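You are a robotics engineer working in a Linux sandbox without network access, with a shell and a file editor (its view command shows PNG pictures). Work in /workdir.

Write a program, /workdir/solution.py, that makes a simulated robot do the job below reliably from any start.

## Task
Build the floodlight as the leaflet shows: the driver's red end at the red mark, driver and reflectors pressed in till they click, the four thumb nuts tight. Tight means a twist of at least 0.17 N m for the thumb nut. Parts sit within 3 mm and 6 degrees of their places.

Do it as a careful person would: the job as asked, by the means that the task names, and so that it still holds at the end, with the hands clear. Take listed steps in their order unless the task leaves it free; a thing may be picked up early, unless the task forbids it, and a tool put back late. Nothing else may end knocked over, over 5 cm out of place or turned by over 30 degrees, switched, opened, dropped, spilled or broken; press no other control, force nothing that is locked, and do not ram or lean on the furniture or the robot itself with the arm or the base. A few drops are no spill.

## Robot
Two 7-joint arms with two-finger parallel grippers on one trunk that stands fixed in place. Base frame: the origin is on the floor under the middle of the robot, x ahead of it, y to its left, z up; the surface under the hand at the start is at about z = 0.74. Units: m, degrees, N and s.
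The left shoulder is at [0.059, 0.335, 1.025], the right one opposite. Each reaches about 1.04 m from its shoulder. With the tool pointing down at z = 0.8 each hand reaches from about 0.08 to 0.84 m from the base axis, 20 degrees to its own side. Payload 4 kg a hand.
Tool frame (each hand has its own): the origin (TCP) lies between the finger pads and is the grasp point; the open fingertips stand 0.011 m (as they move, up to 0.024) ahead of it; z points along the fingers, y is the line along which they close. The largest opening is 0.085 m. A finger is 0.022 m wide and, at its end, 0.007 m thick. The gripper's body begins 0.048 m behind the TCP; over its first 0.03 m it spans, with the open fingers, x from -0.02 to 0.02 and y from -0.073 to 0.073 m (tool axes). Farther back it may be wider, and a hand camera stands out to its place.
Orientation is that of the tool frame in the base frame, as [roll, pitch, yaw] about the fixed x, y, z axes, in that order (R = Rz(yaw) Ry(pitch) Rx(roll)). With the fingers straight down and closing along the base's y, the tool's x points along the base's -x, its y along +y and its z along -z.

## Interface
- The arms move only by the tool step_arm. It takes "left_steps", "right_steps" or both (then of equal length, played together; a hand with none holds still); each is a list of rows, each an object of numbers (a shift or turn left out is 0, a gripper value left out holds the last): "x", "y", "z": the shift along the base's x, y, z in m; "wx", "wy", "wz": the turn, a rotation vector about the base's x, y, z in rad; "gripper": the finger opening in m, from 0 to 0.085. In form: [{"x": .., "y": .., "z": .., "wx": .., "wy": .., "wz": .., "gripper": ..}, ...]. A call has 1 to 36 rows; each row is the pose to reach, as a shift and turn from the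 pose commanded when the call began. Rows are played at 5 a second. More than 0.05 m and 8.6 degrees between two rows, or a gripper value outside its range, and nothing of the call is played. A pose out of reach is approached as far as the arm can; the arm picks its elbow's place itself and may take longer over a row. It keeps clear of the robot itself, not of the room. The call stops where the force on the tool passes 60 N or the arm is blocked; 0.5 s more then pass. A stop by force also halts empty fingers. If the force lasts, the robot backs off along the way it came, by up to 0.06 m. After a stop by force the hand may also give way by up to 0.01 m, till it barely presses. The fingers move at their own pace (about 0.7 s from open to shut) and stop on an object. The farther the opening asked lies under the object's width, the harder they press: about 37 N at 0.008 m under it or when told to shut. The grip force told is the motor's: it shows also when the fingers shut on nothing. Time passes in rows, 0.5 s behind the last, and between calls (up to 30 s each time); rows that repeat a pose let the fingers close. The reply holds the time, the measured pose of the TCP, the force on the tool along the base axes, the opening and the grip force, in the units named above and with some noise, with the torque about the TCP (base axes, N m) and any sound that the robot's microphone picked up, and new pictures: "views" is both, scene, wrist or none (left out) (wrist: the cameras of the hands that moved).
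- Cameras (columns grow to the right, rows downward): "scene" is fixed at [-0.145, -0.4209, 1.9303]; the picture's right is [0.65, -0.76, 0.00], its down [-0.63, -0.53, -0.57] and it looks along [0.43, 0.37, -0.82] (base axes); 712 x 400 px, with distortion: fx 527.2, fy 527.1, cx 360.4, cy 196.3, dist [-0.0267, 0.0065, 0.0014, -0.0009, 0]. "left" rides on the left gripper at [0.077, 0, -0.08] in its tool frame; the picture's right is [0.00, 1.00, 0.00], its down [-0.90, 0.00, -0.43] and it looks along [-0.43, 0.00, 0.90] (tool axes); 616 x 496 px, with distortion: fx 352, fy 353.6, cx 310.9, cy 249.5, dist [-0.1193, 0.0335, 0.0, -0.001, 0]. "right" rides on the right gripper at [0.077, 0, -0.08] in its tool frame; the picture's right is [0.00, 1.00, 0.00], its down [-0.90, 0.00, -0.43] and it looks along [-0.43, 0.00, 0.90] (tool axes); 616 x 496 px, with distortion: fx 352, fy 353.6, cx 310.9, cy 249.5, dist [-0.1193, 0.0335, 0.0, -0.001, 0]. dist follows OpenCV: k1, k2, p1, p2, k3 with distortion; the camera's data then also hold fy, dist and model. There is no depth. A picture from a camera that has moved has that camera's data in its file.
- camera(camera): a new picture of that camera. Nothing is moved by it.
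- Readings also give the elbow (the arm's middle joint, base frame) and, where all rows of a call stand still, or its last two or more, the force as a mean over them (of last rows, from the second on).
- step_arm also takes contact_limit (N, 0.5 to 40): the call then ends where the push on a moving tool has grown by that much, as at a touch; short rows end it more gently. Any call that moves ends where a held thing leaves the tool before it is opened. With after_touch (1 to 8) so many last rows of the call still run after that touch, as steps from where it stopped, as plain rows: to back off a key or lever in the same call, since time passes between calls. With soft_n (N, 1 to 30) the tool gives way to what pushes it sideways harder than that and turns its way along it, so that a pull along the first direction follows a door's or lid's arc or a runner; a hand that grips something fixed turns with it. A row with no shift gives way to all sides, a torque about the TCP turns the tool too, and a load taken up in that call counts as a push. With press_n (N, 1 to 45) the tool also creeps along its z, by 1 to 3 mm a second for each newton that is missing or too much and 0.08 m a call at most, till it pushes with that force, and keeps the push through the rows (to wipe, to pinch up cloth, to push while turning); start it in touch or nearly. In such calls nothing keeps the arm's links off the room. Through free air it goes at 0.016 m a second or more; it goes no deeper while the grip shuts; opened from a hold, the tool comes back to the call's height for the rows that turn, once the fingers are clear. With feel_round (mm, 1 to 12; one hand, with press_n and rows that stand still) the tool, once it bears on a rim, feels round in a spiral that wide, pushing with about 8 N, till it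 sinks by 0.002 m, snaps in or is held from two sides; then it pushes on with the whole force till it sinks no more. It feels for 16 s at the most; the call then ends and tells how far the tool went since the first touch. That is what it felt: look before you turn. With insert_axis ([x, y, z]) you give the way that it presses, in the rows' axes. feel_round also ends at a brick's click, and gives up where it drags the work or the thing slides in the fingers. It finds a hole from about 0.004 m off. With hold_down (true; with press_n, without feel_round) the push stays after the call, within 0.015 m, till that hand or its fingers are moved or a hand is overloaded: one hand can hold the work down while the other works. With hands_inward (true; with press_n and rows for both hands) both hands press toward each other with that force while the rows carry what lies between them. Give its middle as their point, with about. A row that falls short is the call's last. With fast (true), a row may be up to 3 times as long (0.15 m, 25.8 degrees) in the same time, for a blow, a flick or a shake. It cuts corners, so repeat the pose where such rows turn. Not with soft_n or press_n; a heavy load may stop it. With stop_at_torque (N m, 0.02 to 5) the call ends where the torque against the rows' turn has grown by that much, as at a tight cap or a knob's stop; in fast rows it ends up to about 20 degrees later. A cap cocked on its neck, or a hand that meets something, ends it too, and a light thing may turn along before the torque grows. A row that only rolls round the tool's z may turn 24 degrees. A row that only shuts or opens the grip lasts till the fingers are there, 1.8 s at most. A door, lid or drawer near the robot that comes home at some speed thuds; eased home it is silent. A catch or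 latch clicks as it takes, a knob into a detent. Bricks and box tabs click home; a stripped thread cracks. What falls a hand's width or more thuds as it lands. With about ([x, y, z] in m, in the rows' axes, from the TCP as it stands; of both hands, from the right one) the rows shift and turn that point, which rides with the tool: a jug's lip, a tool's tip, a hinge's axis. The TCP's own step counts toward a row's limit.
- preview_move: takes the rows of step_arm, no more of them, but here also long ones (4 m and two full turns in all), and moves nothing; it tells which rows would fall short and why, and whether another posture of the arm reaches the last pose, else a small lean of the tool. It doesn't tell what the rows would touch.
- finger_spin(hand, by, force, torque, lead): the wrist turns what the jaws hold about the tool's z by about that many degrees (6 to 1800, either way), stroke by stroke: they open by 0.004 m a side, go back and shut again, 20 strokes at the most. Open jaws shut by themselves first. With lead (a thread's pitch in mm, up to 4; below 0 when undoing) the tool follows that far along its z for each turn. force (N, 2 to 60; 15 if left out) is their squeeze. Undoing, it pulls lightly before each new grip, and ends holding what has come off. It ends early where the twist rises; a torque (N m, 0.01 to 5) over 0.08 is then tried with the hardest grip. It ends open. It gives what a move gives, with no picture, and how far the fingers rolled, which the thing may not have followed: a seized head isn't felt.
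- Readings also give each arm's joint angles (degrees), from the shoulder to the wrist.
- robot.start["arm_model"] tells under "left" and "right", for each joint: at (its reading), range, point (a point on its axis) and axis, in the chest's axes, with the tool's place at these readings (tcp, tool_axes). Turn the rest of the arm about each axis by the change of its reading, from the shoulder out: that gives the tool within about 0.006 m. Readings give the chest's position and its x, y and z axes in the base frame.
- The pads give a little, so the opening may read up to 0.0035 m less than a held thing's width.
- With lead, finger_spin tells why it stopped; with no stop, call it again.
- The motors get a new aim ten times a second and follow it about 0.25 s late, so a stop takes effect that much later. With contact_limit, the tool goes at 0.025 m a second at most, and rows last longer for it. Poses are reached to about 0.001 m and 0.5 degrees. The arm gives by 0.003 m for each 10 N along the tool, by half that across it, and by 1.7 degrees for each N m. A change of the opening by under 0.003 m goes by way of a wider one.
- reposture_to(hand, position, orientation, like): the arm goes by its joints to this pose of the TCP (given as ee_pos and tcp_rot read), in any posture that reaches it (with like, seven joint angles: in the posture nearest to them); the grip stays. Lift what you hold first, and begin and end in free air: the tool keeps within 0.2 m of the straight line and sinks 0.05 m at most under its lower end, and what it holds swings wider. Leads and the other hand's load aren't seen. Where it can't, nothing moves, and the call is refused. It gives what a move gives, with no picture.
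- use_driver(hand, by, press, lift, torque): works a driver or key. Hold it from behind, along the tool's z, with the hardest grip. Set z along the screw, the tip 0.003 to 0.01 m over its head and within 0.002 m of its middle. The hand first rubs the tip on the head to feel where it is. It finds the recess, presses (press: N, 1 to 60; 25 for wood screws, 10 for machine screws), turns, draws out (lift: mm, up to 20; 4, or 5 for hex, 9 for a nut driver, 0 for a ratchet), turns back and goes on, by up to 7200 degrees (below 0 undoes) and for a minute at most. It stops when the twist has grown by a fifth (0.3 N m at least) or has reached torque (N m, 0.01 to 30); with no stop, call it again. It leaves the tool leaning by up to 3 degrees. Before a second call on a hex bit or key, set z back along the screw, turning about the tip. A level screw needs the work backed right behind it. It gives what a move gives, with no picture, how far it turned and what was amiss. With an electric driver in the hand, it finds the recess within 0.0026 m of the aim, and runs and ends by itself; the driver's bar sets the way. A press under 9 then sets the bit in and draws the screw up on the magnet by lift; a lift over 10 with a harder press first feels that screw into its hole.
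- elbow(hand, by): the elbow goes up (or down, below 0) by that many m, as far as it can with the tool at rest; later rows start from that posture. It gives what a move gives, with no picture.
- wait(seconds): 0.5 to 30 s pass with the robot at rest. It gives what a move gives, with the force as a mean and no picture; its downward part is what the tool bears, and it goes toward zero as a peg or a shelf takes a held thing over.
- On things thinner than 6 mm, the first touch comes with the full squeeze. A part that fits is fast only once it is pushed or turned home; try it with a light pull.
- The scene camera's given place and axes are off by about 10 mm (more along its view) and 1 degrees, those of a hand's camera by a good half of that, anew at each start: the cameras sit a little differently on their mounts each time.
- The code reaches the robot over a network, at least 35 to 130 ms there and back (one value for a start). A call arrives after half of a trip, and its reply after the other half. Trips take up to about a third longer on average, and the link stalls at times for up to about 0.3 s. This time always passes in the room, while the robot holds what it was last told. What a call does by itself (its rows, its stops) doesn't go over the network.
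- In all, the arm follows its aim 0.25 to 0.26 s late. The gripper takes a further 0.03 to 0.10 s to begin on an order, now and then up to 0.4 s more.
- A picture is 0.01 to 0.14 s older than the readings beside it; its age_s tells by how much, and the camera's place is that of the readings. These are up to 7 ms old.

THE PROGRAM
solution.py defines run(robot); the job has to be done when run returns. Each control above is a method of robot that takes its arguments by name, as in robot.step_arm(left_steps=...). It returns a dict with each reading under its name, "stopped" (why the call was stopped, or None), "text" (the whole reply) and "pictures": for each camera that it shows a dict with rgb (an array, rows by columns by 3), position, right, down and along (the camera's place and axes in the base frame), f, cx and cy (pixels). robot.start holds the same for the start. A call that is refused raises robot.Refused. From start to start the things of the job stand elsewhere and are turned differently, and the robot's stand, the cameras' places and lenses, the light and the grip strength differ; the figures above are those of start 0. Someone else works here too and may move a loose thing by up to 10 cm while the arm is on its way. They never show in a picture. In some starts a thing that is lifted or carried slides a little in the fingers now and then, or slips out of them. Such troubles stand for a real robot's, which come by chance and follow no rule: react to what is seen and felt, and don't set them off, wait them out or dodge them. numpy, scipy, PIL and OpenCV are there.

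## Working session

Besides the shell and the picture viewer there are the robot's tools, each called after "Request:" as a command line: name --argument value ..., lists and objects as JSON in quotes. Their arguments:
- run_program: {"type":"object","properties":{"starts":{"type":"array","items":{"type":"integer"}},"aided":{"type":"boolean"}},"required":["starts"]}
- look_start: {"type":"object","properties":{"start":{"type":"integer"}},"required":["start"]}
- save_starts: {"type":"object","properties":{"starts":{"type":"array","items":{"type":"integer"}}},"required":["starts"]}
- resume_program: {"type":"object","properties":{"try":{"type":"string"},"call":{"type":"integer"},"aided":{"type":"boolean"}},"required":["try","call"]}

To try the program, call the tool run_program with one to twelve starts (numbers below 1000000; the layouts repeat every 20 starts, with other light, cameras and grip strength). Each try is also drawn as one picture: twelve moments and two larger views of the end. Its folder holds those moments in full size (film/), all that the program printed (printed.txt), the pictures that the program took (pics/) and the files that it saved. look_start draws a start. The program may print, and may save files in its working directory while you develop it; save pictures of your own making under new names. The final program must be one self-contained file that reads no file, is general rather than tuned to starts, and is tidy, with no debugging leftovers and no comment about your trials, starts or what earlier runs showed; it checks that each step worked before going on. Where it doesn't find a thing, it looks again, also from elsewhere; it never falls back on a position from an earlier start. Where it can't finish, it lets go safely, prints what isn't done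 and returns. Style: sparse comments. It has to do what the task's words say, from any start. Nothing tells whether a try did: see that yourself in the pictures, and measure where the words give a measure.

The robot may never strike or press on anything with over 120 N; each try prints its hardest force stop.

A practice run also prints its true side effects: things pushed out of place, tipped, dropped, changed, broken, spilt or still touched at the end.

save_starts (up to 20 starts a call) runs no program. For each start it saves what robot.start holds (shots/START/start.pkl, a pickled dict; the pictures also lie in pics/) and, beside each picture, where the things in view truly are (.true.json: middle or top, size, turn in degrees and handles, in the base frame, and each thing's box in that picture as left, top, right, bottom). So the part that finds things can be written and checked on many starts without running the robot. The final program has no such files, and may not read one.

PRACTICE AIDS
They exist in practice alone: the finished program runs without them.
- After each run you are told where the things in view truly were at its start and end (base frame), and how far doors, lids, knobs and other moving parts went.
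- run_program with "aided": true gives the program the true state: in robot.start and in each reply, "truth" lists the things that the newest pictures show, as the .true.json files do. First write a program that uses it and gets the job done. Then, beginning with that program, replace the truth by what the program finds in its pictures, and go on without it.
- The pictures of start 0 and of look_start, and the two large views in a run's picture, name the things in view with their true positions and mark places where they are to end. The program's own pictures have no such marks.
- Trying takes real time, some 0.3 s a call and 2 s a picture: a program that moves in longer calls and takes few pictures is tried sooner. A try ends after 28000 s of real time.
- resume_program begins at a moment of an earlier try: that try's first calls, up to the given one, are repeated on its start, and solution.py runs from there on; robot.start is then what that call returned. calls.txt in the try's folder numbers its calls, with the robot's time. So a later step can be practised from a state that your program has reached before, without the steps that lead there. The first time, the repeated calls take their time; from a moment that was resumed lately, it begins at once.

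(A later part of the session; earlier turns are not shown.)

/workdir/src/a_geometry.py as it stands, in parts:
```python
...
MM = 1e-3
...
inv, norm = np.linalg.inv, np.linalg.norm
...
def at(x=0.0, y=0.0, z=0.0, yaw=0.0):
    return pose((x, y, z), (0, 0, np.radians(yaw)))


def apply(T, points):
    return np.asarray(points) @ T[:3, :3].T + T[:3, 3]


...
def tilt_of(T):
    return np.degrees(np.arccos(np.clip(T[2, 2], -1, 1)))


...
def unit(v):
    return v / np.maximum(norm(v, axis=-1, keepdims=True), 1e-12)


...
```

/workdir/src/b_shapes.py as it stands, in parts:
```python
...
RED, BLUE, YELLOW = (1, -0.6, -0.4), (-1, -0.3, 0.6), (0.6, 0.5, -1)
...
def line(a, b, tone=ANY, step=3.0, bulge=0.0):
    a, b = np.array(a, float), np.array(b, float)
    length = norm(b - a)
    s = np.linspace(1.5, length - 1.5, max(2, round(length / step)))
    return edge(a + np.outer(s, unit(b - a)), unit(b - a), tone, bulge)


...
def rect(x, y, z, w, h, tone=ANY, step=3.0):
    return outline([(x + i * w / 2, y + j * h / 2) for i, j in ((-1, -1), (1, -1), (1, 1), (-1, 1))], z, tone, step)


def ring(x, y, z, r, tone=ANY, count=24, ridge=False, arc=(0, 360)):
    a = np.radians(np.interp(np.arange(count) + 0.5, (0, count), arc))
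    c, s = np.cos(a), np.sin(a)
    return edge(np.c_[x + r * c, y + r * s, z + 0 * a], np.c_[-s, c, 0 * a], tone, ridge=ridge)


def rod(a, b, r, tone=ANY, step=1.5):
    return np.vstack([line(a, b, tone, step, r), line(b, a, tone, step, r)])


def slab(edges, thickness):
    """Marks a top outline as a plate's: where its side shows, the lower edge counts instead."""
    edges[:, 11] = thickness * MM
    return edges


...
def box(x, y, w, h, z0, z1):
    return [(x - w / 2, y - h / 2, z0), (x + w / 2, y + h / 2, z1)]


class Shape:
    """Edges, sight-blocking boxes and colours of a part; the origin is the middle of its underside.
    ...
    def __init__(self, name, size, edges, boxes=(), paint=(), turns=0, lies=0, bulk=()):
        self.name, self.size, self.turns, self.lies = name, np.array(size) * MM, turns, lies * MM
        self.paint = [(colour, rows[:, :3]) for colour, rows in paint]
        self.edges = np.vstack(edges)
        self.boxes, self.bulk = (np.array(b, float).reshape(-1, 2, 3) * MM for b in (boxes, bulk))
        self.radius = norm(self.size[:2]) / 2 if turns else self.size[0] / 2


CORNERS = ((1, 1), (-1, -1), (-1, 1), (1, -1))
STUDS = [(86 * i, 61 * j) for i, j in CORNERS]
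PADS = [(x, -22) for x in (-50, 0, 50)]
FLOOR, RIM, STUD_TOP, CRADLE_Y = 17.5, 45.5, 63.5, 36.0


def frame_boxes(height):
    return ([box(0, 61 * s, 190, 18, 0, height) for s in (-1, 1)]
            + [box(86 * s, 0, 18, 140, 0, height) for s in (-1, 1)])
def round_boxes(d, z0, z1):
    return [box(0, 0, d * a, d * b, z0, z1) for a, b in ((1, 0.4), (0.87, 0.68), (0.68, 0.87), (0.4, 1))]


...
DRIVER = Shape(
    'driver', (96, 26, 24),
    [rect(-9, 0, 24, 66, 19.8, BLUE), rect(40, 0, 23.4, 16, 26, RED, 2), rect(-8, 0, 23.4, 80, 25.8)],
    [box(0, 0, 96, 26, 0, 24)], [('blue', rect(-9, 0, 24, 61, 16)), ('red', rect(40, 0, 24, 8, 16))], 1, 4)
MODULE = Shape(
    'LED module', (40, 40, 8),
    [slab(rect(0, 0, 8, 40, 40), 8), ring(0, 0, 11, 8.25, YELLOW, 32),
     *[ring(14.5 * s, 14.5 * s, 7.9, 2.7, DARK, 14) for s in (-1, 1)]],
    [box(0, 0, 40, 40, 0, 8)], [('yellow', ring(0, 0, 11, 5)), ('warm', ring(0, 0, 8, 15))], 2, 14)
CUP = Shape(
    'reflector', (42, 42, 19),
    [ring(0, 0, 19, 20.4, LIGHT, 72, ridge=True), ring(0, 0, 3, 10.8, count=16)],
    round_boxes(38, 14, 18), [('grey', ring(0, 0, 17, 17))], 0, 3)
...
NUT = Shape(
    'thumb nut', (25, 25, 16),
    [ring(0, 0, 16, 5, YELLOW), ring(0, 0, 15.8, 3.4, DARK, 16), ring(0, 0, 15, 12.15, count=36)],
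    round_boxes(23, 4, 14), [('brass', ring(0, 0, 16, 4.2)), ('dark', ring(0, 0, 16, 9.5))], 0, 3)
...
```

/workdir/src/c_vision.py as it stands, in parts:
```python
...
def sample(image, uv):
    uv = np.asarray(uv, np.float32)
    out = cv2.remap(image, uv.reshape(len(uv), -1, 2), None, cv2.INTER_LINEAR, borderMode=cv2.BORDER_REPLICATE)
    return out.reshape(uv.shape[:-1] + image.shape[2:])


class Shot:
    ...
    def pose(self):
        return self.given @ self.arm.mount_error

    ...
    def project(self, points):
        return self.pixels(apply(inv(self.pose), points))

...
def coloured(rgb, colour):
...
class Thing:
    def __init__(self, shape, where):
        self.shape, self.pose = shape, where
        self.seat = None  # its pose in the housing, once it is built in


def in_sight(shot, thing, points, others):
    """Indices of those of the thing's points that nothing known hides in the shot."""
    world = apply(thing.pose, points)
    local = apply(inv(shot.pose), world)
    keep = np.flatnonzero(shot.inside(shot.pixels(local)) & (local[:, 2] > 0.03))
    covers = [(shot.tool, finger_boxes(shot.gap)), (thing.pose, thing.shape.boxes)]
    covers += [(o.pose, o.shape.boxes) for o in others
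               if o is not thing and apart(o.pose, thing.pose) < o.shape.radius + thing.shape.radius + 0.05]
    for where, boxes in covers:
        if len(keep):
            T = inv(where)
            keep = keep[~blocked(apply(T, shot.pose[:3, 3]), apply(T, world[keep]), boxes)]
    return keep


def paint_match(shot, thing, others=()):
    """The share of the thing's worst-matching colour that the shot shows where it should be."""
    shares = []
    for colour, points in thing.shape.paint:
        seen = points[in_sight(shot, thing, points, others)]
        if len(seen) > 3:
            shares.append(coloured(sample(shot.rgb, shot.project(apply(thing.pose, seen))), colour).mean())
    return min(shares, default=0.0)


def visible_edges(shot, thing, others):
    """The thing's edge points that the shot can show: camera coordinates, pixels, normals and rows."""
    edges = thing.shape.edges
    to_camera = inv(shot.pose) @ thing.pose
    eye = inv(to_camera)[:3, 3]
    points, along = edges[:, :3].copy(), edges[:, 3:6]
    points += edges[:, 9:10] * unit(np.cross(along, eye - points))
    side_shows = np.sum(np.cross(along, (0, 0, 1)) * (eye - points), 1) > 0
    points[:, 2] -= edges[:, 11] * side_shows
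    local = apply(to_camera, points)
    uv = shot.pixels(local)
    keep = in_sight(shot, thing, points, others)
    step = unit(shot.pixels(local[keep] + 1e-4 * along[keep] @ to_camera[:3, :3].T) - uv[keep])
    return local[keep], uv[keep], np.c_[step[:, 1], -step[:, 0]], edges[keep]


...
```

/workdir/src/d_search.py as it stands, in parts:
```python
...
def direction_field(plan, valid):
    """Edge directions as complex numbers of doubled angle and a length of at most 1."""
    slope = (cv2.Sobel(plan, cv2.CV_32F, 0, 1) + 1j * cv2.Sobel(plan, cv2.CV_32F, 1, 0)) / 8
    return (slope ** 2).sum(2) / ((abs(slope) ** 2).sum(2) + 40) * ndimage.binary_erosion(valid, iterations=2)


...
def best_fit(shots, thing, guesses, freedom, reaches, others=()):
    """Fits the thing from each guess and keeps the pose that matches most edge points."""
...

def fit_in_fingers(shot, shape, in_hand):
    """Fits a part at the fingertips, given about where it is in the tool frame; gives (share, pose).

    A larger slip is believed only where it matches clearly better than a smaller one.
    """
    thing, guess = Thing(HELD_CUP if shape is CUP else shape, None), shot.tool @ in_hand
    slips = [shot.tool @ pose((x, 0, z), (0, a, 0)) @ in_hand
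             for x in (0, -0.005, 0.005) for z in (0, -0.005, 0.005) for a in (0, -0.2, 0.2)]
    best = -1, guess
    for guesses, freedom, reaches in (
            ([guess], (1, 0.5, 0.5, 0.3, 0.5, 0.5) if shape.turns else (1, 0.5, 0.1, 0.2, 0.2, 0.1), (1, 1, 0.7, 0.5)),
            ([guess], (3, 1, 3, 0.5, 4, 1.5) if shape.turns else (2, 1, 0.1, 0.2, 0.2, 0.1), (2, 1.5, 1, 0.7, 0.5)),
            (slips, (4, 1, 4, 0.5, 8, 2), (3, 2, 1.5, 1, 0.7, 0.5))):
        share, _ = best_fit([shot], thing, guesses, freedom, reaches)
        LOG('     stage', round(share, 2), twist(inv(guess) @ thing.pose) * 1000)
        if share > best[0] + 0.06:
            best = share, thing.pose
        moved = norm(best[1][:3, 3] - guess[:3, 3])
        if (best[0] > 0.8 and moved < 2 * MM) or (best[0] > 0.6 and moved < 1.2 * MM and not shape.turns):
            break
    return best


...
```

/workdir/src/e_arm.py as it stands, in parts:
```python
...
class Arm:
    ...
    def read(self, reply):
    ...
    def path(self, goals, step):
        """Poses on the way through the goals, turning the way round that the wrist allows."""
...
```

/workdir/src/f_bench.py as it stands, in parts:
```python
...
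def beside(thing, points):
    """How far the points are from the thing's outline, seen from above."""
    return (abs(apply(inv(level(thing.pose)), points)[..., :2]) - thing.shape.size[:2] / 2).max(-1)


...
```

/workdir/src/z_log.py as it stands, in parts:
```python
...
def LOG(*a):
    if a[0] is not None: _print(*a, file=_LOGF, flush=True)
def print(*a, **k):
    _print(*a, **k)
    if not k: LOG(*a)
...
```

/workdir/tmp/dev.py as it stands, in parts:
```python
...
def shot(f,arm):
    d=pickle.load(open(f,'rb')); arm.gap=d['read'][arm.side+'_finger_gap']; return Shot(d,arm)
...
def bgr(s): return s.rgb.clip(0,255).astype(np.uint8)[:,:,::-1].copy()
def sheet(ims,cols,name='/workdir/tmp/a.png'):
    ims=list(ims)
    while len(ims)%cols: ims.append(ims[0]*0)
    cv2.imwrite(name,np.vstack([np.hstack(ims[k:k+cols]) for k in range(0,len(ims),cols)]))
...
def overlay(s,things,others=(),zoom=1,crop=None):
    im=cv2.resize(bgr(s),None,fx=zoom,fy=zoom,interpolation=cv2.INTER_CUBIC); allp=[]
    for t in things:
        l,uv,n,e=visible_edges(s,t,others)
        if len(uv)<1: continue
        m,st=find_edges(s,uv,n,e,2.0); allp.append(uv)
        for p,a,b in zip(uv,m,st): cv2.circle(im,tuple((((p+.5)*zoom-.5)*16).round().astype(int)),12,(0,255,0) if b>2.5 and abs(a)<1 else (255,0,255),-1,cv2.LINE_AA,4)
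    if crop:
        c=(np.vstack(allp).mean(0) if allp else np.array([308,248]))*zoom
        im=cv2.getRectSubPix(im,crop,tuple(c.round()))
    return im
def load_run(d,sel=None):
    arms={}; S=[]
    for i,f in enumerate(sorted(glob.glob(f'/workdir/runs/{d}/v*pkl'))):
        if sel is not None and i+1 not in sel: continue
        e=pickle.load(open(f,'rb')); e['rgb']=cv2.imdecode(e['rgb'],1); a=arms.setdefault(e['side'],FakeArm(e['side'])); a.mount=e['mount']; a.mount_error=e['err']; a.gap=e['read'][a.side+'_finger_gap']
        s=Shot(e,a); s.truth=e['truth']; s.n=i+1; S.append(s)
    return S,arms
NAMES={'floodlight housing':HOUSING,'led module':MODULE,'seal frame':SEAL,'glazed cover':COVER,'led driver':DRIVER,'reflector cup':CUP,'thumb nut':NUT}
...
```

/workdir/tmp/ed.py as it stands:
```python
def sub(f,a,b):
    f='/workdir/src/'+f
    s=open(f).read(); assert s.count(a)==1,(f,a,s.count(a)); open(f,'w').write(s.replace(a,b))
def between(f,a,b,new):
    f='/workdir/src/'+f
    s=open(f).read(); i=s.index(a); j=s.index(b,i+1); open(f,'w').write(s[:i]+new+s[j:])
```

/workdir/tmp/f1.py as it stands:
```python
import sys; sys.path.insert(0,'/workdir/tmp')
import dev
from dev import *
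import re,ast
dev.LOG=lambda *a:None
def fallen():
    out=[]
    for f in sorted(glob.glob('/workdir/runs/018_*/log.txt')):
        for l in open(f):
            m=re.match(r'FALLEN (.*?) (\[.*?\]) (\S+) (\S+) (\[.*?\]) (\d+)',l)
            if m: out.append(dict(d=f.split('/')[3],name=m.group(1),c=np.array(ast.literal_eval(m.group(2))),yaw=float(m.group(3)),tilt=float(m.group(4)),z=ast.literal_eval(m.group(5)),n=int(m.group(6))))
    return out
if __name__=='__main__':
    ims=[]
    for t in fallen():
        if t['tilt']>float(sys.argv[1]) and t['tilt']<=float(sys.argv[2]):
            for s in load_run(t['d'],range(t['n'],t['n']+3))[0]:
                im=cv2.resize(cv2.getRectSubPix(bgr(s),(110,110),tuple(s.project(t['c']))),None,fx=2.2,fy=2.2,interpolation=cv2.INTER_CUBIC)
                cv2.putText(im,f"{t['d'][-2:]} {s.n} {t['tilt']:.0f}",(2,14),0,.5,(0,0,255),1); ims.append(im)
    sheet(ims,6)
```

```bash
cd /workdir && cp -r src tmp/src_018 && cat > tmp/e.py <<'E'
import sys; sys.path.insert(0,'/workdir/tmp')
from ed import *
sub('b_shapes.py','''def slab(edges''','''def cage(w, d, h):
    posts = [line((i * w / 2, j * d / 2, 0), (i * w / 2, j * d / 2, h)) for i, j in CORNERS]
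    return np.vstack([rect(0, 0, 0, w, d), rect(0, 0, h, w, d), *posts])


def slab(edges''')
sub('b_shapes.py','''else self.size[0] / 2
''','''else self.size[0] / 2
        self.fallen, self.rests = self, []

    def may_lie(self, tilts, ways=(0,), **looks):
        """Adds the poses that it may take after a fall, and how it looks when overturned."""
        if looks:
            self.fallen = Shape(self.name, self.size / MM, **looks)
        for tilt, way in itertools.product(tilts, ways):
            T = pose(rotvec=(0, np.radians(tilt), 0)) @ at(z=-self.size[2] / 2, yaw=way)
            self.rests.append(at(z=-apply(T, self.fallen.edges[:, :3])[:, 2].min()) @ T)
''')
s=open('/workdir/src/b_shapes.py').read().rstrip('\n')
s+='''

DRIVER.may_lie(
    (90, 180, 270), (90,), boxes=[box(0, 0, 96, 26, 0, 24)],
    edges=[cage(96, 26, 24), rect(-9, 0, 24, 66, 19.8, BLUE, 2),
           *[line((32, 13 * i, 12 + 12 * j), (32, 13 * j, 12 - 12 * i)) for i, j in CORNERS]],
    paint=[('red', np.vstack([rect(40, 0, 0, 8, 16), rect(40, 0, 12, 8, 26.5), rect(40, 0, 24, 8, 16)]))])
DRIVER.may_lie((20, 160), (0, 90, 180, 270))
MODULE.may_lie(
    (22, 162), (0, 45, 90, 135), boxes=[box(0, 0, 40, 40, 0, 8)],
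    edges=[cage(40, 40, 8), ring(0, 0, 11, 8.25, YELLOW),
           *[ring(14.5 * s, 14.5 * s, z, 2.7, count=10) for s in (-1, 1) for z in (0, 8)]],
    paint=[('copper', np.vstack([ring(0, 0, 0, 5), ring(0, 0, 8, 15), rect(0, 0, 4, 40.5, 40.5, step=8)]))])
MODULE.may_lie((90, 180), (0, 90))
CUP.may_lie(
    (25, 62, 100, 155, 180), boxes=round_boxes(24, 0.3, 7) + round_boxes(31, 7, 13) + round_boxes(38, 13, 18.7),
    edges=[ring(0, 0, 19, 20.8, count=48), ring(0, 0, 0.3, 13, count=32), ring(0, 0, 0, 10.85, count=20)],
    paint=[('grey', np.vstack([ring(0, 0, 19, 16), ring(0, 0, 8, 17.5)]))])
NUT.may_lie(
    (25, 90, 155, 180), boxes=round_boxes(14.5, 0.3, 5) + round_boxes(22.5, 5.3, 15.7),
    edges=[ring(0, 0, 15.6, 12.1), ring(0, 0, 5.3, 12.1), ring(0, 0, 5, 8), ring(0, 0, 0, 7.9), ring(0, 0, 0, 3.4, count=12),
           ring(0, 0, 16, 5, count=12), rod((0, 0, 5), (0, 0, 16), 12.3), rod((0, 0, 0), (0, 0, 5), 8)],
    paint=[('yellow', np.vstack([ring(0, 0, 0, 5.5), ring(0, 0, 2.5, 8)])), ('dark', np.vstack([ring(0, 0, z, 10.5) for z in (5, 16)]))])


'''
open('/workdir/src/b_shapes.py','w').write(s)
sub('c_vision.py',"""        'warm':""","""        'copper': lambda: (b < 0.75 * r) & (g < 0.82 * r),
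        'warm':""")
sub('c_vision.py','''once it is built in
''','''once it is built in

    @property
    def overturned(self):
        return tilt_of(self.pose) > 40

    @property
    def looks(self):
        return self.shape.fallen if self.overturned else self.shape
''')
sub('c_vision.py','(thing.pose, thing.shape.boxes)]','(thing.pose, thing.looks.boxes)]')
sub('c_vision.py','in thing.shape.paint:','in thing.looks.paint:')
sub('c_vision.py','edges = thing.shape.edges\n','edges = thing.looks.edges\n')
sub('d_search.py','''def fit_in_fingers''','''def scan_fallen(shot, shape, spot, half):
    """Tries each resting pose in a square of the bench around the spot; gives (score, pose), best first."""
    steps = np.arange(-half, half, max(1.5 * MM, shape.radius / 25))
    shifts = np.array(list(itertools.product(steps, steps, [0])))
    slide = (shot.project(spot + shifts) - shot.project(spot)).astype(np.float32)
    field = direction_field(cv2.GaussianBlur(shot.rgb, (0, 0), 0.25 / norm(shot.pose[:3, 3] - spot)), np.ones(shot.rgb.shape[:2]))
    field = np.dstack([field.imag, field.real]).astype(np.float32)
    masks = {colour: coloured(shot.rgb, colour).astype(np.float32) for colour, _ in shape.paint + shape.fallen.paint}
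    hits = []
    for rest, yaw in itertools.product(shape.rests, np.arange(0, 360, np.degrees(0.005 / shape.radius))):
        thing = Thing(shape, at(*spot, yaw) @ rest)
        _, uv, normal, _ = visible_edges(shot, thing, ())
        if len(uv) < 20:
            continue
        doubled = np.c_[2 * normal[:, 0] * normal[:, 1], normal[:, 1] ** 2 - normal[:, 0] ** 2].astype(np.float32)
        score = np.einsum('knc,kc->n', sample(field, uv.astype(np.float32)[:, None] + slide), doubled) / len(uv)
        shares = []
        for colour, points in thing.looks.paint:
            uv = shot.project(apply(thing.pose, points[in_sight(shot, thing, points, ())][::2]))
            shares += [sample(masks[colour], uv[:, None] + slide).mean(0)] if len(uv) else [0 * score]
        score += 0.3 * np.min(shares, 0)
        hits.append((score.max(), at(*shifts[score.argmax()]) @ thing.pose))
    return sorted(hits, key=lambda hit: -hit[0])


def fit_in_fingers''')
E
python3 tmp/e.py; cat > tmp/f2.py <<'E'
import sys,time; sys.path.insert(0,'/workdir/tmp')
from f1 import *
ims=[]
for t in fallen():
    if t['tilt']>float(sys.argv[1]) and t['tilt']<=float(sys.argv[2]) and t['c'][2]>.5:
        S=load_run(t['d'],range(t['n'],t['n']+3))[0]; sh=NAMES[t['name']]
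        t0=time.time(); H=scan_fallen(S[1],sh,np.r_[t['c'][:2],.746],.02); t1=time.time()
        th=Thing(sh,None)
        r=best_fit(S,th,[at(z=z)@h[1] for h in H[:6] for z in (-.006,0,.012)],(4,4,4,8,8,8),(3,2,1.5,1,1,.7))
        print(t['d'],t['name'],t['tilt'],[(round(float(h[0]),2),round(tilt_of(h[1]))) for h in H[:6]],np.round(r,2),round(tilt_of(th.pose)),(apply(th.pose,(0,0,sh.size[2]/2))-t['c'])*1000,np.round([paint_match(s,th) for s in S],2),round(t1-t0,1))
        ims+=[overlay(s,[th],zoom=2.2,crop=(242,242)) for s in S]
sheet(ims,6)
E
python3 tmp/f2.py 20 180
```

```text
018_start16 reflector cup 62.0 [(0.86, 62), (0.82, 62), (0.74, 62), (0.63, 25), (0.61, 25), (0.61, 25)] [  0.72 153.  ] 63 [-0.67 -1.03  0.63] [0.57 0.91 0.88] 1.0
018_start18 led module 23.0 [(0.76, 22), (0.69, 90), (0.68, 90), (0.68, 22), (0.68, 90), (0.67, 162)] [  0.96 324.  ] 23 [ 0.64 -0.11 -1.96] [1.   0.46 1.  ] 3.2
018_start18 led module 28.0 [(0.9, 22), (0.87, 90), (0.87, 90), (0.81, 22), (0.79, 90), (0.79, 90)] [  0.84 281.  ] 28 [-0.41 -0.1  -1.49] [1.   0.96 1.  ] 4.1
018_start18 reflector cup 62.0 [(1.01, 62), (0.82, 100), (0.77, 25), (0.76, 100), (0.76, 25), (0.76, 25)] [  0.68 145.  ] 63 [ 0.86 -0.86  0.69] [1.   1.   0.94] 0.9
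018_start20 led driver 24.0 [(0.95, 160), (0.86, 20), (0.86, 180), (0.86, 20), (0.84, 20), (0.83, 20)] [  0.47 216.  ] 156 [  2.43   1.77 -10.62] [0.84 1.   1.  ] 5.1
018_start20 reflector cup 180.0 [(1.14, 180), (1.14, 180), (1.14, 180), (1.14, 180), (1.14, 180), (1.14, 180)] [  0.59 145.  ] 177 [ 0.12 -0.25  1.02] [0.89 1.   1.  ] 1.0
018_start20 thumb nut 90.0 [(0.49, 155), (0.49, 155), (0.47, 25), (0.47, 155), (0.47, 180), (0.47, 155)] [  0.44 132.  ] 156 [-0.04 -1.7   4.71] [0.13 0.12 0.11] 0.6
018_start20 thumb nut 90.0 [(0.47, 25), (0.46, 25), (0.44, 25), (0.44, 25), (0.43, 90), (0.43, 25)] [  0.44 114.  ] 93 [18.72 -4.1  -6.45] [0. 0. 0.] 0.3
018_start21 led module 162.0 [(0.84, 162), (0.79, 162), (0.79, 162), (0.78, 162), (0.78, 162), (0.77, 162)] [  0.89 256.  ] 161 [ 1.39 -0.27  0.38] [0.91 0.71 0.86] 3.1
018_start21 reflector cup 62.0 [(1.03, 62), (0.99, 62), (0.82, 25), (0.82, 25), (0.8, 100), (0.79, 25)] [  0.66 118.  ] 63 [ 0.27  0.1  -0.34] [0.79 0.94 0.92] 0.9
018_start21 thumb nut 90.0 [(0.49, 180), (0.48, 180), (0.48, 180), (0.48, 180), (0.48, 180), (0.47, 180)] [  0.46 145.  ] 177 [ 1.63 -3.24 -5.03] [0.15 0.16 0.33] 0.8
018_start21 thumb nut 180.0 [(0.98, 180), (0.98, 25), (0.97, 25), (0.97, 25), (0.97, 25), (0.97, 25)] [  0.6 172. ] 178 [-0.49 -0.49 -0.54] [0.76 0.41 0.55] 0.5
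018_start21 thumb nut 90.0 [(0.53, 155), (0.53, 155), (0.45, 155), (0.44, 155), (0.42, 155), (0.42, 155)] [  0.43 122.  ] 160 [ 0.87 -1.79  0.1 ] [0.22 0.19 0.05] 0.7
```

View /workdir/tmp/a.png

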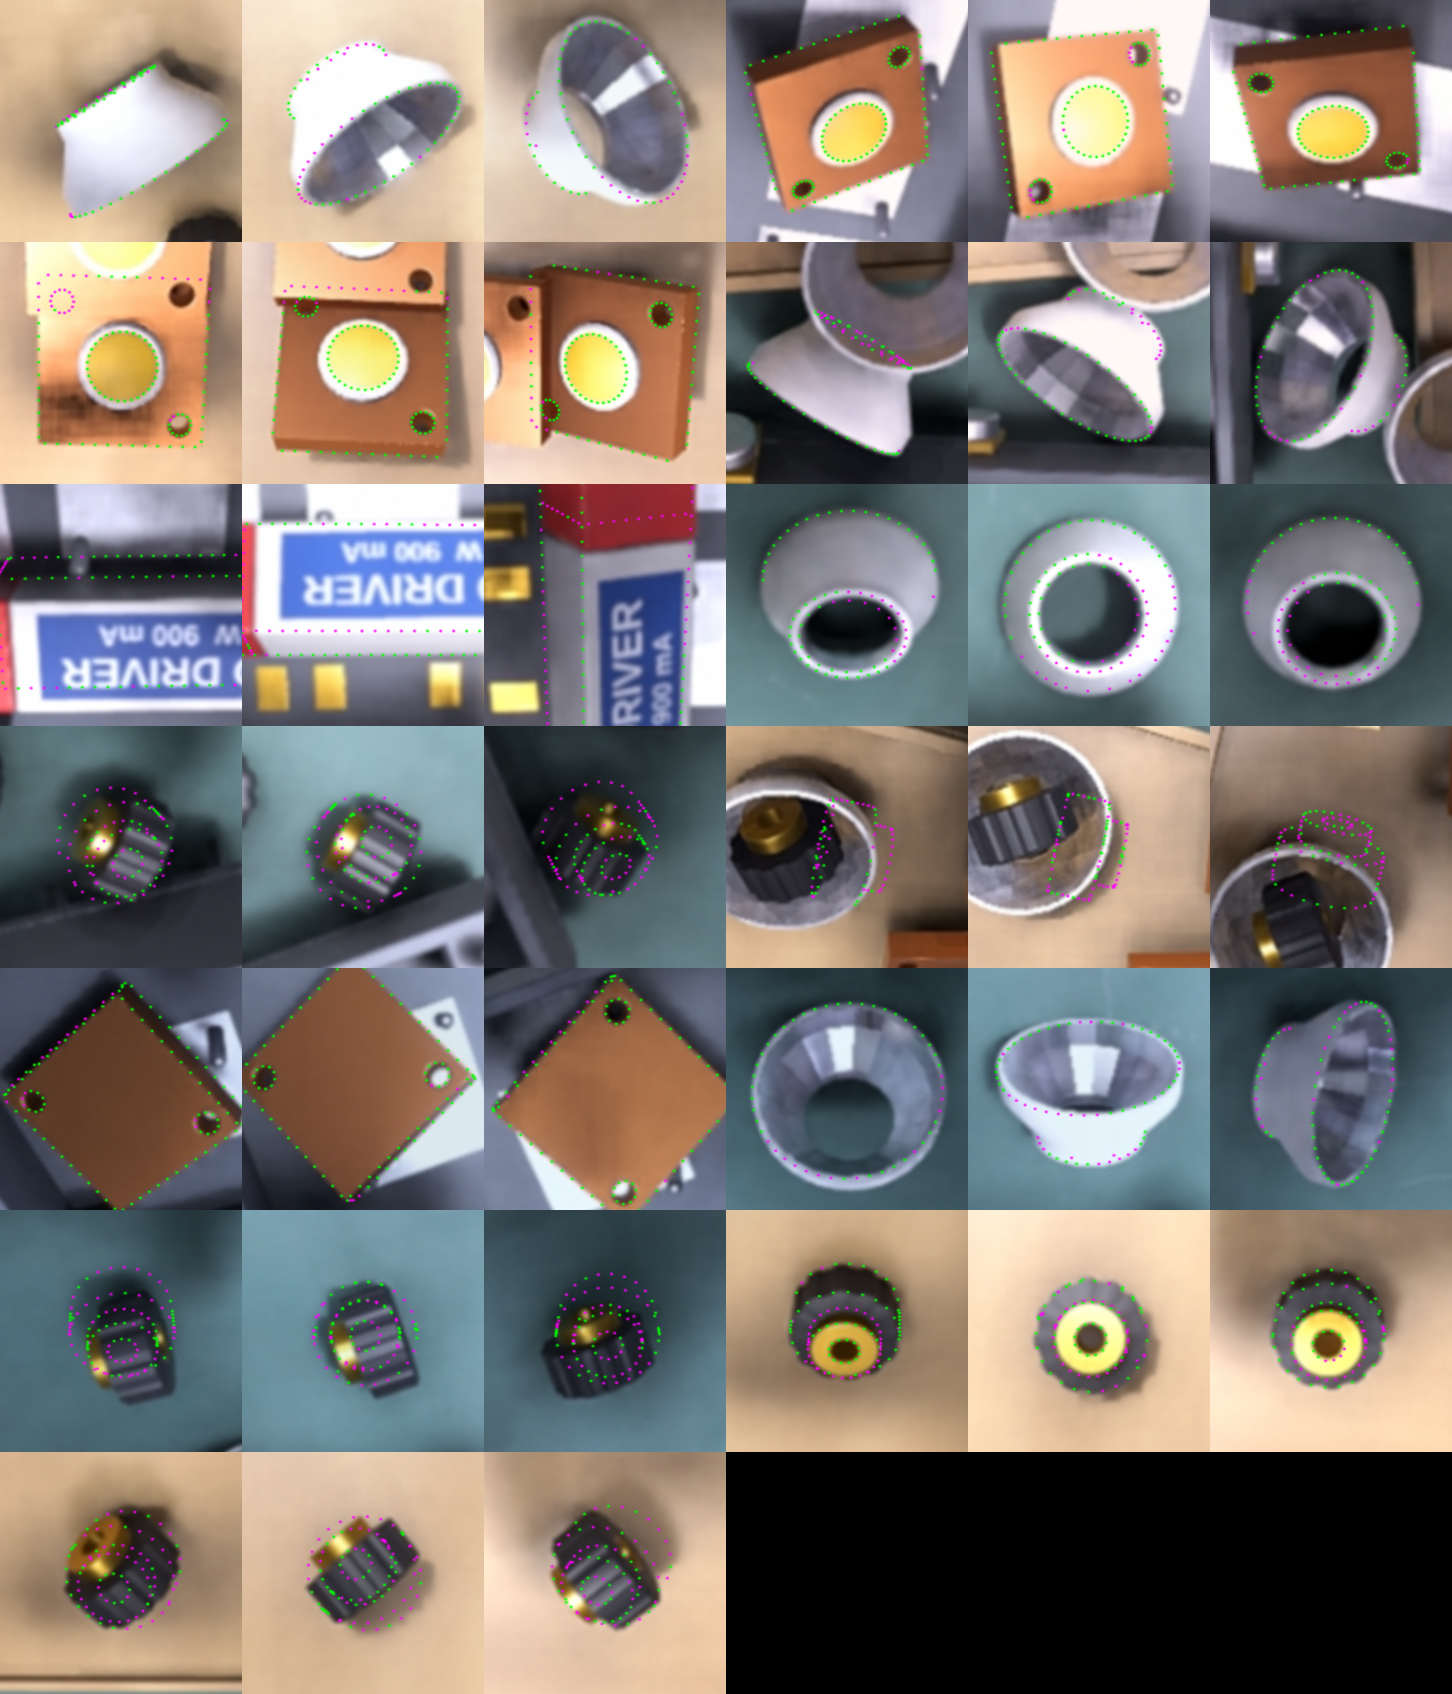

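```bash
cd /workdir && cat > tmp/f3.py <<'E'
import sys,time; sys.path.insert(0,'/workdir/tmp')
from f1 import *
ims=[]
def grid(s,T,R=18,z0=-5,z1=22,k=14):
    eye=apply(inv(T),s.pose[:3,3]); side=unit(np.cross(eye,(0,0,1)))
    rs=np.arange(-R,R,1/k); zs=np.arange(z1,z0,-1/k)
    P=(rs[None,:,None]*side+zs[:,None,None]*np.array([0,0,1]))*1e-3
    im=cv2.remap(bgr(s),s.project(apply(T,P)).astype(np.float32),None,cv2.INTER_CUBIC)
    for z in range(0,z1,5): cv2.line(im,(0,int((z1-z)*k)),(9999,int((z1-z)*k)),(0,0,255),1)
    for r in range(-20,21,5): cv2.line(im,(int((r+R)*k),0),(int((r+R)*k),9999),(0,0,255),1)
    print('view elev',np.degrees(np.arcsin(unit(eye)[2])))
    return cv2.resize(im,(600,450))
for t in fallen():
    if (t['d'],t['n']) in (('018_start21',80),('018_start16',71)) and t['tilt']>40 or (t['d'],t['n'],t['yaw'])==('018_start21',74,85):
        S=load_run(t['d'],range(t['n'],t['n']+3))[0]; sh=NAMES[t['name']]; th=Thing(sh,None)
        r=best_fit(S,th,[at(*t['c'],y)@pose(rotvec=(0,np.radians(t['tilt']),0))@at(z=-sh.size[2]/2) for y in range(0,360,10)],(1,1,1,3,3,3),(1.5,1,1,.7))
        print(r,tilt_of(th.pose),(apply(th.pose,(0,0,sh.size[2]/2))-t['c'])*1000)
        ims.append(grid(S[1],th.pose) if sh is NUT else grid(S[0],th.pose,24,-8,28))
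        ims.append(overlay(S[2],[th],zoom=5,crop=(600,450)))
sheet(ims,2)
E
python3 tmp/f3.py
```

```text
(np.float64(0.5913461538461539), 123) 63.19869615186013 [ 0.02 -0.32  0.49]
view elev -0.8387384618735169
(np.float64(0.5212355212355212), 135) 90.38835880889026 [ 0.55  0.02 -0.15]
view elev 6.142592713774638
(np.float64(0.6285714285714286), 176) 88.90550751874443 [-0.34  0.03 -0.6 ]
view elev 1.2073942362604626
```

View /workdir/tmp/a.png

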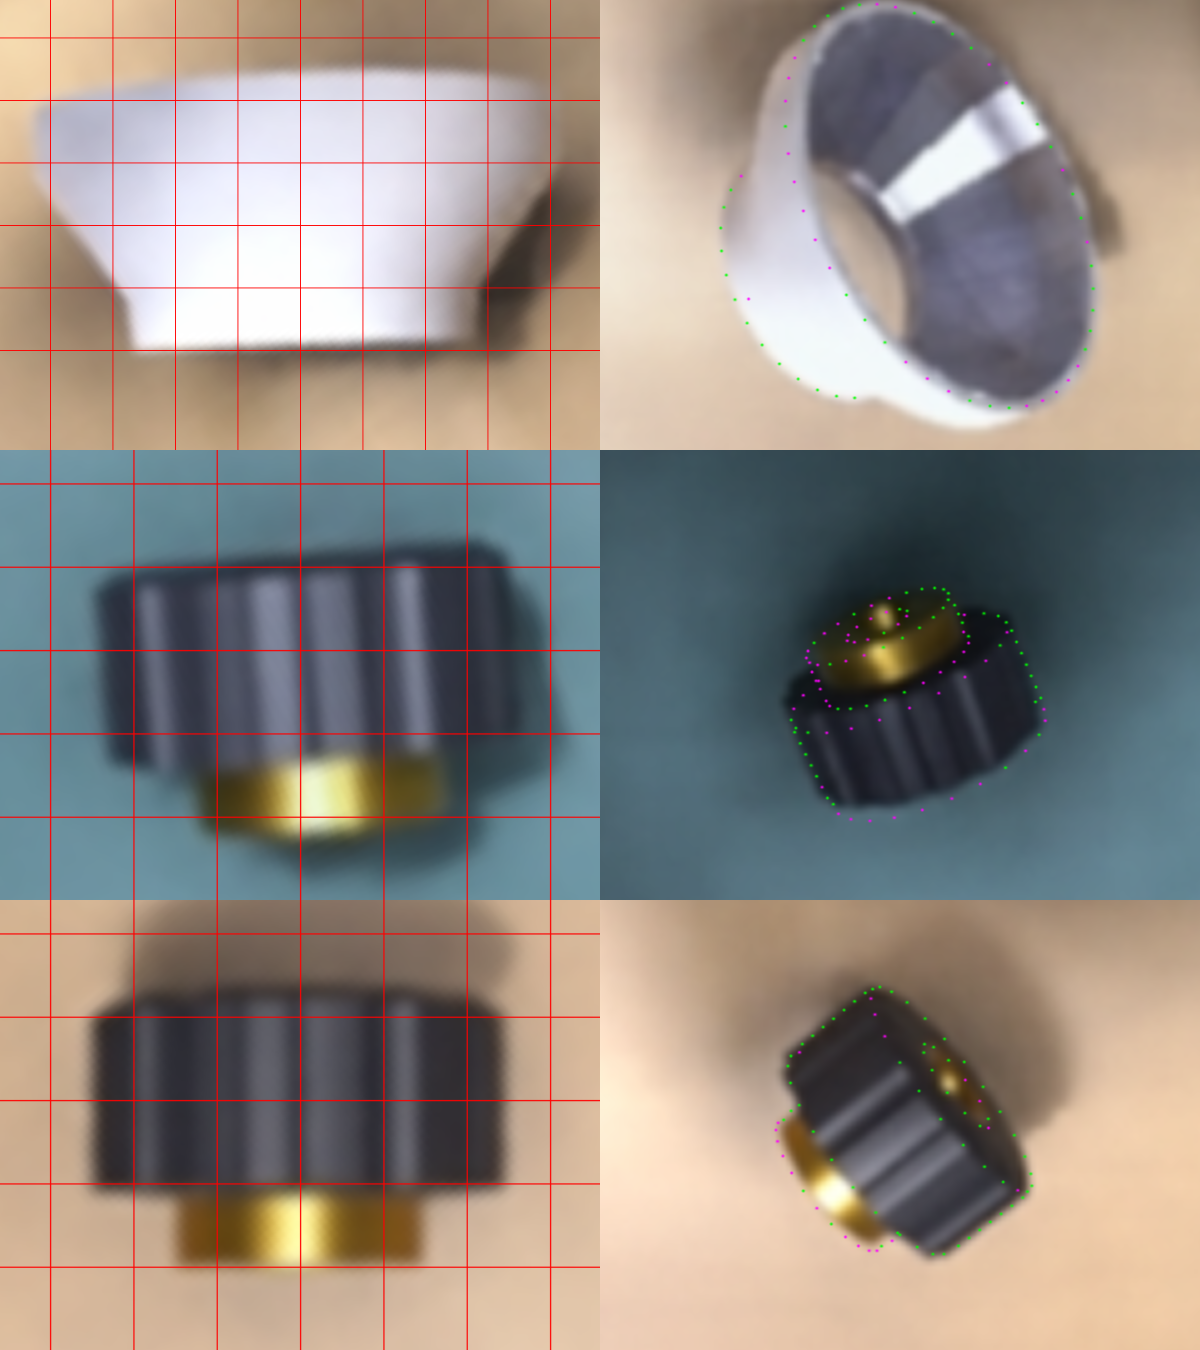

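```bash
cd /workdir && cat > tmp/e.py <<'E'
import sys; sys.path.insert(0,'/workdir/tmp')
from ed import *
s=open('/workdir/src/b_shapes.py').read()
s=s[:s.index('DRIVER.may_lie(')]+'''DRIVER.may_lie(
    (90, 180, 270), (90,), boxes=[box(0, 0, 96, 26, 0, 23.4)],
    edges=[cage(96, 26, 23.4), rect(-9, 0, 24, 66, 19.8, BLUE),
           *[line((32, 13 * i, 11.7 + 11.7 * j), (32, 13 * j, 11.7 - 11.7 * i)) for i, j in CORNERS]],
    paint=[(colour, np.vstack([line((a, y, z), (b, y, z)) for y, z in ((13, 12), (-13, 12), (5, 0), (-5, 0))]))
           for colour, a, b in (('red', 33, 47), ('grey', -45, 29))])
DRIVER.may_lie((20, 160), (0, 90, 180, 270))
MODULE.may_lie(
    (22, 162), (0, 45, 90, 135), boxes=[box(0, 0, 40, 40, 0, 8)],
    edges=[cage(40, 40, 8), ring(0, 0, 11, 8.25, YELLOW),
           *[ring(14.5 * s, 14.5 * s, z, 2.7, count=12) for s in (-1, 1) for z in (0, 8)]],
    paint=[('tawny', np.vstack([ring(0, 0, 0, 5), rect(0, 0, 4, 40, 40, step=8)])),
           ('tawny', np.vstack([ring(0, 0, 0, 9.5), ring(0, 0, 8, 15)]))])
MODULE.may_lie((90, 180), (0, 90))
CUP.may_lie(
    (25, 62, 100, 155, 180), boxes=round_boxes(24, 0.3, 7) + round_boxes(31, 7, 13) + round_boxes(38, 13, 18.7),
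    edges=[ring(0, 0, 19, 20.4, count=48), ring(0, 0, 0.2, 13, count=32), ring(0, 0, 0, 10.85, count=20)],
    paint=[('grey', np.vstack([ring(0, 0, 19, 16), ring(0, 0, 8, 17), ring(0, 0, 15, 21)]))])
NUT.may_lie(
    (25, 90, 155, 180), boxes=round_boxes(13.5, 0.2, 4.5) + round_boxes(22.5, 4.7, 15.7),
    edges=[ring(0, 0, 15.3, 12), ring(0, 0, 4.5, 12.1), ring(0, 0, 4.4, 7.5), ring(0, 0, 0, 7.5), ring(0, 0, 0, 3.4, count=12),
           ring(0, 0, 16, 5, count=12), rod((0, 0, 4.5), (0, 0, 15), 12.3, step=1), rod((0, 0, 0), (0, 0, 4.5), 7.5)],
    paint=[('tawny', np.vstack([ring(0, 0, 0, 5.5), ring(0, 0, 2.2, 7.5)])),
           ('dark', np.vstack([ring(0, 0, z, r) for z, r in ((4.6, 10), (8, 12), (12, 12), (16, 9))]))])


'''
open('/workdir/src/b_shapes.py','w').write(s)
sub('c_vision.py',"'copper': lambda: (b < 0.75 * r) & (g < 0.82 * r)","'tawny': lambda: (b < 0.56 * r) & (g > 1.15 * b)")
between('d_search.py','def scan_fallen','def fit_in_fingers','''def scan_fallen(shot, shape, spots):
    """Tries each of the shape's resting poses at some close-set spots; gives (score, pose), best first."""
    middle = spots.mean(0)
    slide = (shot.project(spots) - shot.project(middle)).astype(np.float32)
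    soft = cv2.GaussianBlur(shot.rgb, (0, 0), 0.2 / norm(shot.pose[:3, 3] - middle))
    field = direction_field(soft, np.ones(soft.shape[:2]))
    field = np.dstack([field.imag, field.real]).astype(np.float32)
    masks = {colour: coloured(soft, colour).astype(np.float32) for colour, _ in shape.paint + shape.fallen.paint}
    hits = []
    for rest, yaw in itertools.product(shape.rests, np.arange(0, 360, np.degrees(0.004 / shape.radius))):
        thing = Thing(shape, at(*middle, yaw) @ rest)
        _, uv, normal, _ = visible_edges(shot, thing, ())
        marks = [(colour, points[in_sight(shot, thing, points, ())][::2]) for colour, points in thing.looks.paint]
        if len(uv) > 20 and all(len(points) for _, points in marks):
            doubled = np.c_[2 * normal.prod(1), normal[:, 1] ** 2 - normal[:, 0] ** 2]
            score = np.tensordot(sample(field, uv[:, None] + slide), doubled, ((0, 2), (0, 1))) / len(uv)
            score += np.min([sample(masks[colour], shot.project(apply(thing.pose, points))[:, None] + slide).mean(0)
                             for colour, points in marks], 0) / 2
            hits.append((score.max(), at(*spots[score.argmax()], yaw) @ rest))
    return sorted(hits, key=lambda hit: -hit[0])


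def likeness(shots, thing, share, others):
    return share + np.mean([paint_match(shot, thing, others) for shot in shots]) / 3


def find_fallen(shots, shape, centres, others):
    """The best (likeness, thing) in any resting pose within 30 mm of one of the centres."""
    steps = np.arange(-0.03, 0.03, 1.5 * MM)
    square, hits = np.array(list(itertools.product(steps, steps, [0]))), []
    for centre in centres:
        spots, probe = centre + square, Thing(shape, at(*centre))
        for other in others:
            if other.shape is shape and abs(other.pose[2, 3] - centre[2]) < 0.012:
                spots = spots[beside(other, spots) > 0]
        views = sorted((s for s in shots if len(in_sight(s, probe, np.array([(0, 0, 0.03)]), others))),
                       key=lambda s: norm((s.pose[:3, 3] - centre) * (2, 2, 1)))[:5]
        for shot in views[:2] if len(spots) else ():
            if coloured(sample(shot.rgb, shot.project(spots + (0, 0, 0.01))), shape.fallen.paint[0][0]).sum() > 4:
                hits += [(score, where, shot, views) for score, where in scan_fallen(shot, shape, spots)[:3]]
    results = []
    for score, where, shot, views in sorted(hits, key=lambda hit: -hit[0])[:24]:
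        thing, ray = Thing(shape, where), shot.pose[:3, 3] - where[:3, 3]
        guesses = [at(*ray * height * MM / ray[2]) @ where for height in (-4, 2, 9, 16)]
        share, _ = best_fit(views, thing, guesses, (4, 4, 4, 8, 8, 8), (3, 2, 1.5, 1, 1), others)
        results.append((likeness(views, thing, share, others), thing))
        LOG('   fallen', shape.name, round(score, 2), shot.n, len(views), thing.pose[:3, 3] * 1000, round(tilt_of(thing.pose)), round(share, 2), round(results[-1][0], 2))
    return max(results, key=lambda result: result[0], default=(0, None))


''')
E
python3 tmp/e.py; cat > tmp/f2.py <<'E'
import sys,time; sys.path.insert(0,'/workdir/tmp')
from f1 import *
ims=[]
for t in fallen():
    if t['tilt']>float(sys.argv[1]) and t['tilt']<=float(sys.argv[2]) and t['c'][2]>.5:
        S=load_run(t['d'],range(t['n'],t['n']+3))[0]; sh=NAMES[t['name']]
        t0=time.time(); r,th=find_fallen(S,sh,[np.r_[t['c'][:2]+.004,.758 if t['z'][0]>.754 else .744]],[]); t1=time.time()
        print(t['d'],t['name'],t['tilt'],np.round(r,2),round(tilt_of(th.pose)),(apply(th.pose,(0,0,sh.size[2]/2))-t['c'])*1000,np.round([paint_match(s,th) for s in S],2),round(t1-t0,1))
        ims+=[overlay(s,[th],zoom=2.2,crop=(242,242)) for s in S]
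sheet(ims,6)
E
python3 tmp/f2.py 12 180
```

```text
018_start16 led module 14.0 1.29 14 [-0.76 -0.66 -1.66] [1. 1. 1.] 16.1
018_start16 reflector cup 62.0 1.1 63 [-0.32 -0.97  0.69] [0.69 0.9  0.85] 5.1
018_start16 thumb nut 14.0 0.68 15 [-0.71 -0.03  0.43] [0.5  0.58 0.54] 3.0
018_start18 led module 23.0 1.24 23 [ 0.65 -0.12 -1.95] [1.   0.46 1.  ] 14.2
018_start18 led module 28.0 1.17 28 [-0.42 -0.11 -1.5 ] [1.   0.96 1.  ] 13.5
018_start18 led module 14.0 1.13 15 [-0.2   0.54 -1.37] [1.   0.46 0.5 ] 15.6
018_start18 reflector cup 62.0 1.02 62 [ 0.45 -0.58  1.1 ] [1.   1.   0.96] 2.7
018_start19 led module 14.0 1.21 14 [-0.21 -0.72 -2.18] [1.   0.42 1.  ] 16.0
018_start20 led driver 24.0 1.11 23 [ 0.12  0.42 -1.22] [1. 1. 1.] 37.9
018_start20 reflector cup 180.0 0.84 174 [-0.21  0.29  0.56] [0.97 0.98 1.  ] 4.2
018_start20 thumb nut 90.0 1.13 3 [ 32.79 -24.3   -4.65] [1.   0.83 1.  ] 3.7
018_start20 thumb nut 90.0 1.1 89 [ 0.66 -1.08 -0.97] [0.9  0.74 0.56] 3.9
018_start21 led module 162.0 1.15 161 [ 1.38 -0.27  0.39] [0.76 0.83 0.83] 16.2
018_start21 reflector cup 62.0 1.01 62 [ 0.75 -0.72 -0.28] [0.8  0.94 0.91] 4.9
018_start21 thumb nut 90.0 0.95 89 [ 0.76  0.05 -0.91] [0.56 0.42 0.39] 4.2
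018_start21 thumb nut 180.0 0.84 2 [-0.52 -0.84 -4.07] [0.62 0.96 0.96] 3.9
018_start21 thumb nut 90.0 1.04 89 [-0.3  -0.1  -0.93] [0.49 0.37 0.38] 2.6
```

```bash
cd /workdir && cat > tmp/f3.py <<'E'
import sys,time; sys.path.insert(0,'/workdir/tmp')
from f1 import *
ims=[]
for t in fallen():
    if t['tilt']==180:
        S=load_run(t['d'],range(t['n'],t['n']+3))[0]; sh=NAMES[t['name']]; th=Thing(sh,None)
        r=best_fit(S,th,[at(*t['c'],y)@pose(rotvec=(0,np.radians(t['tilt']),0))@at(z=-sh.size[2]/2) for y in (0,)],(4,4,4,8,8,8),(1.5,1,1))
        print(r,tilt_of(th.pose),(apply(th.pose,(0,0,sh.size[2]/2))-t['c'])*1000,[paint_match(s,th) for s in S])
        ims+=[overlay(s,[th],zoom=5 if sh is NUT else 3.5,crop=(400,350)) for s in S]
sheet(ims,3)
E
sed -i 's/,12,(0,255,0)/,int(10+4*zoom),(0,255,0)/' tmp/dev.py; python3 tmp/f3.py
```

```text
(np.float64(0.525), 126) 178.76543562366408 [ 0.41 -0.2   0.49] [np.float64(0.9117647058823529), np.float64(0.9047619047619048), np.float64(1.0)]
(np.float64(0.8507462686567164), 285) 178.41541023205616 [-0.38 -0.36 -0.75] [np.float64(0.37209302325581395), np.float64(0.28888888888888886), np.float64(0.5476190476190477)]
```

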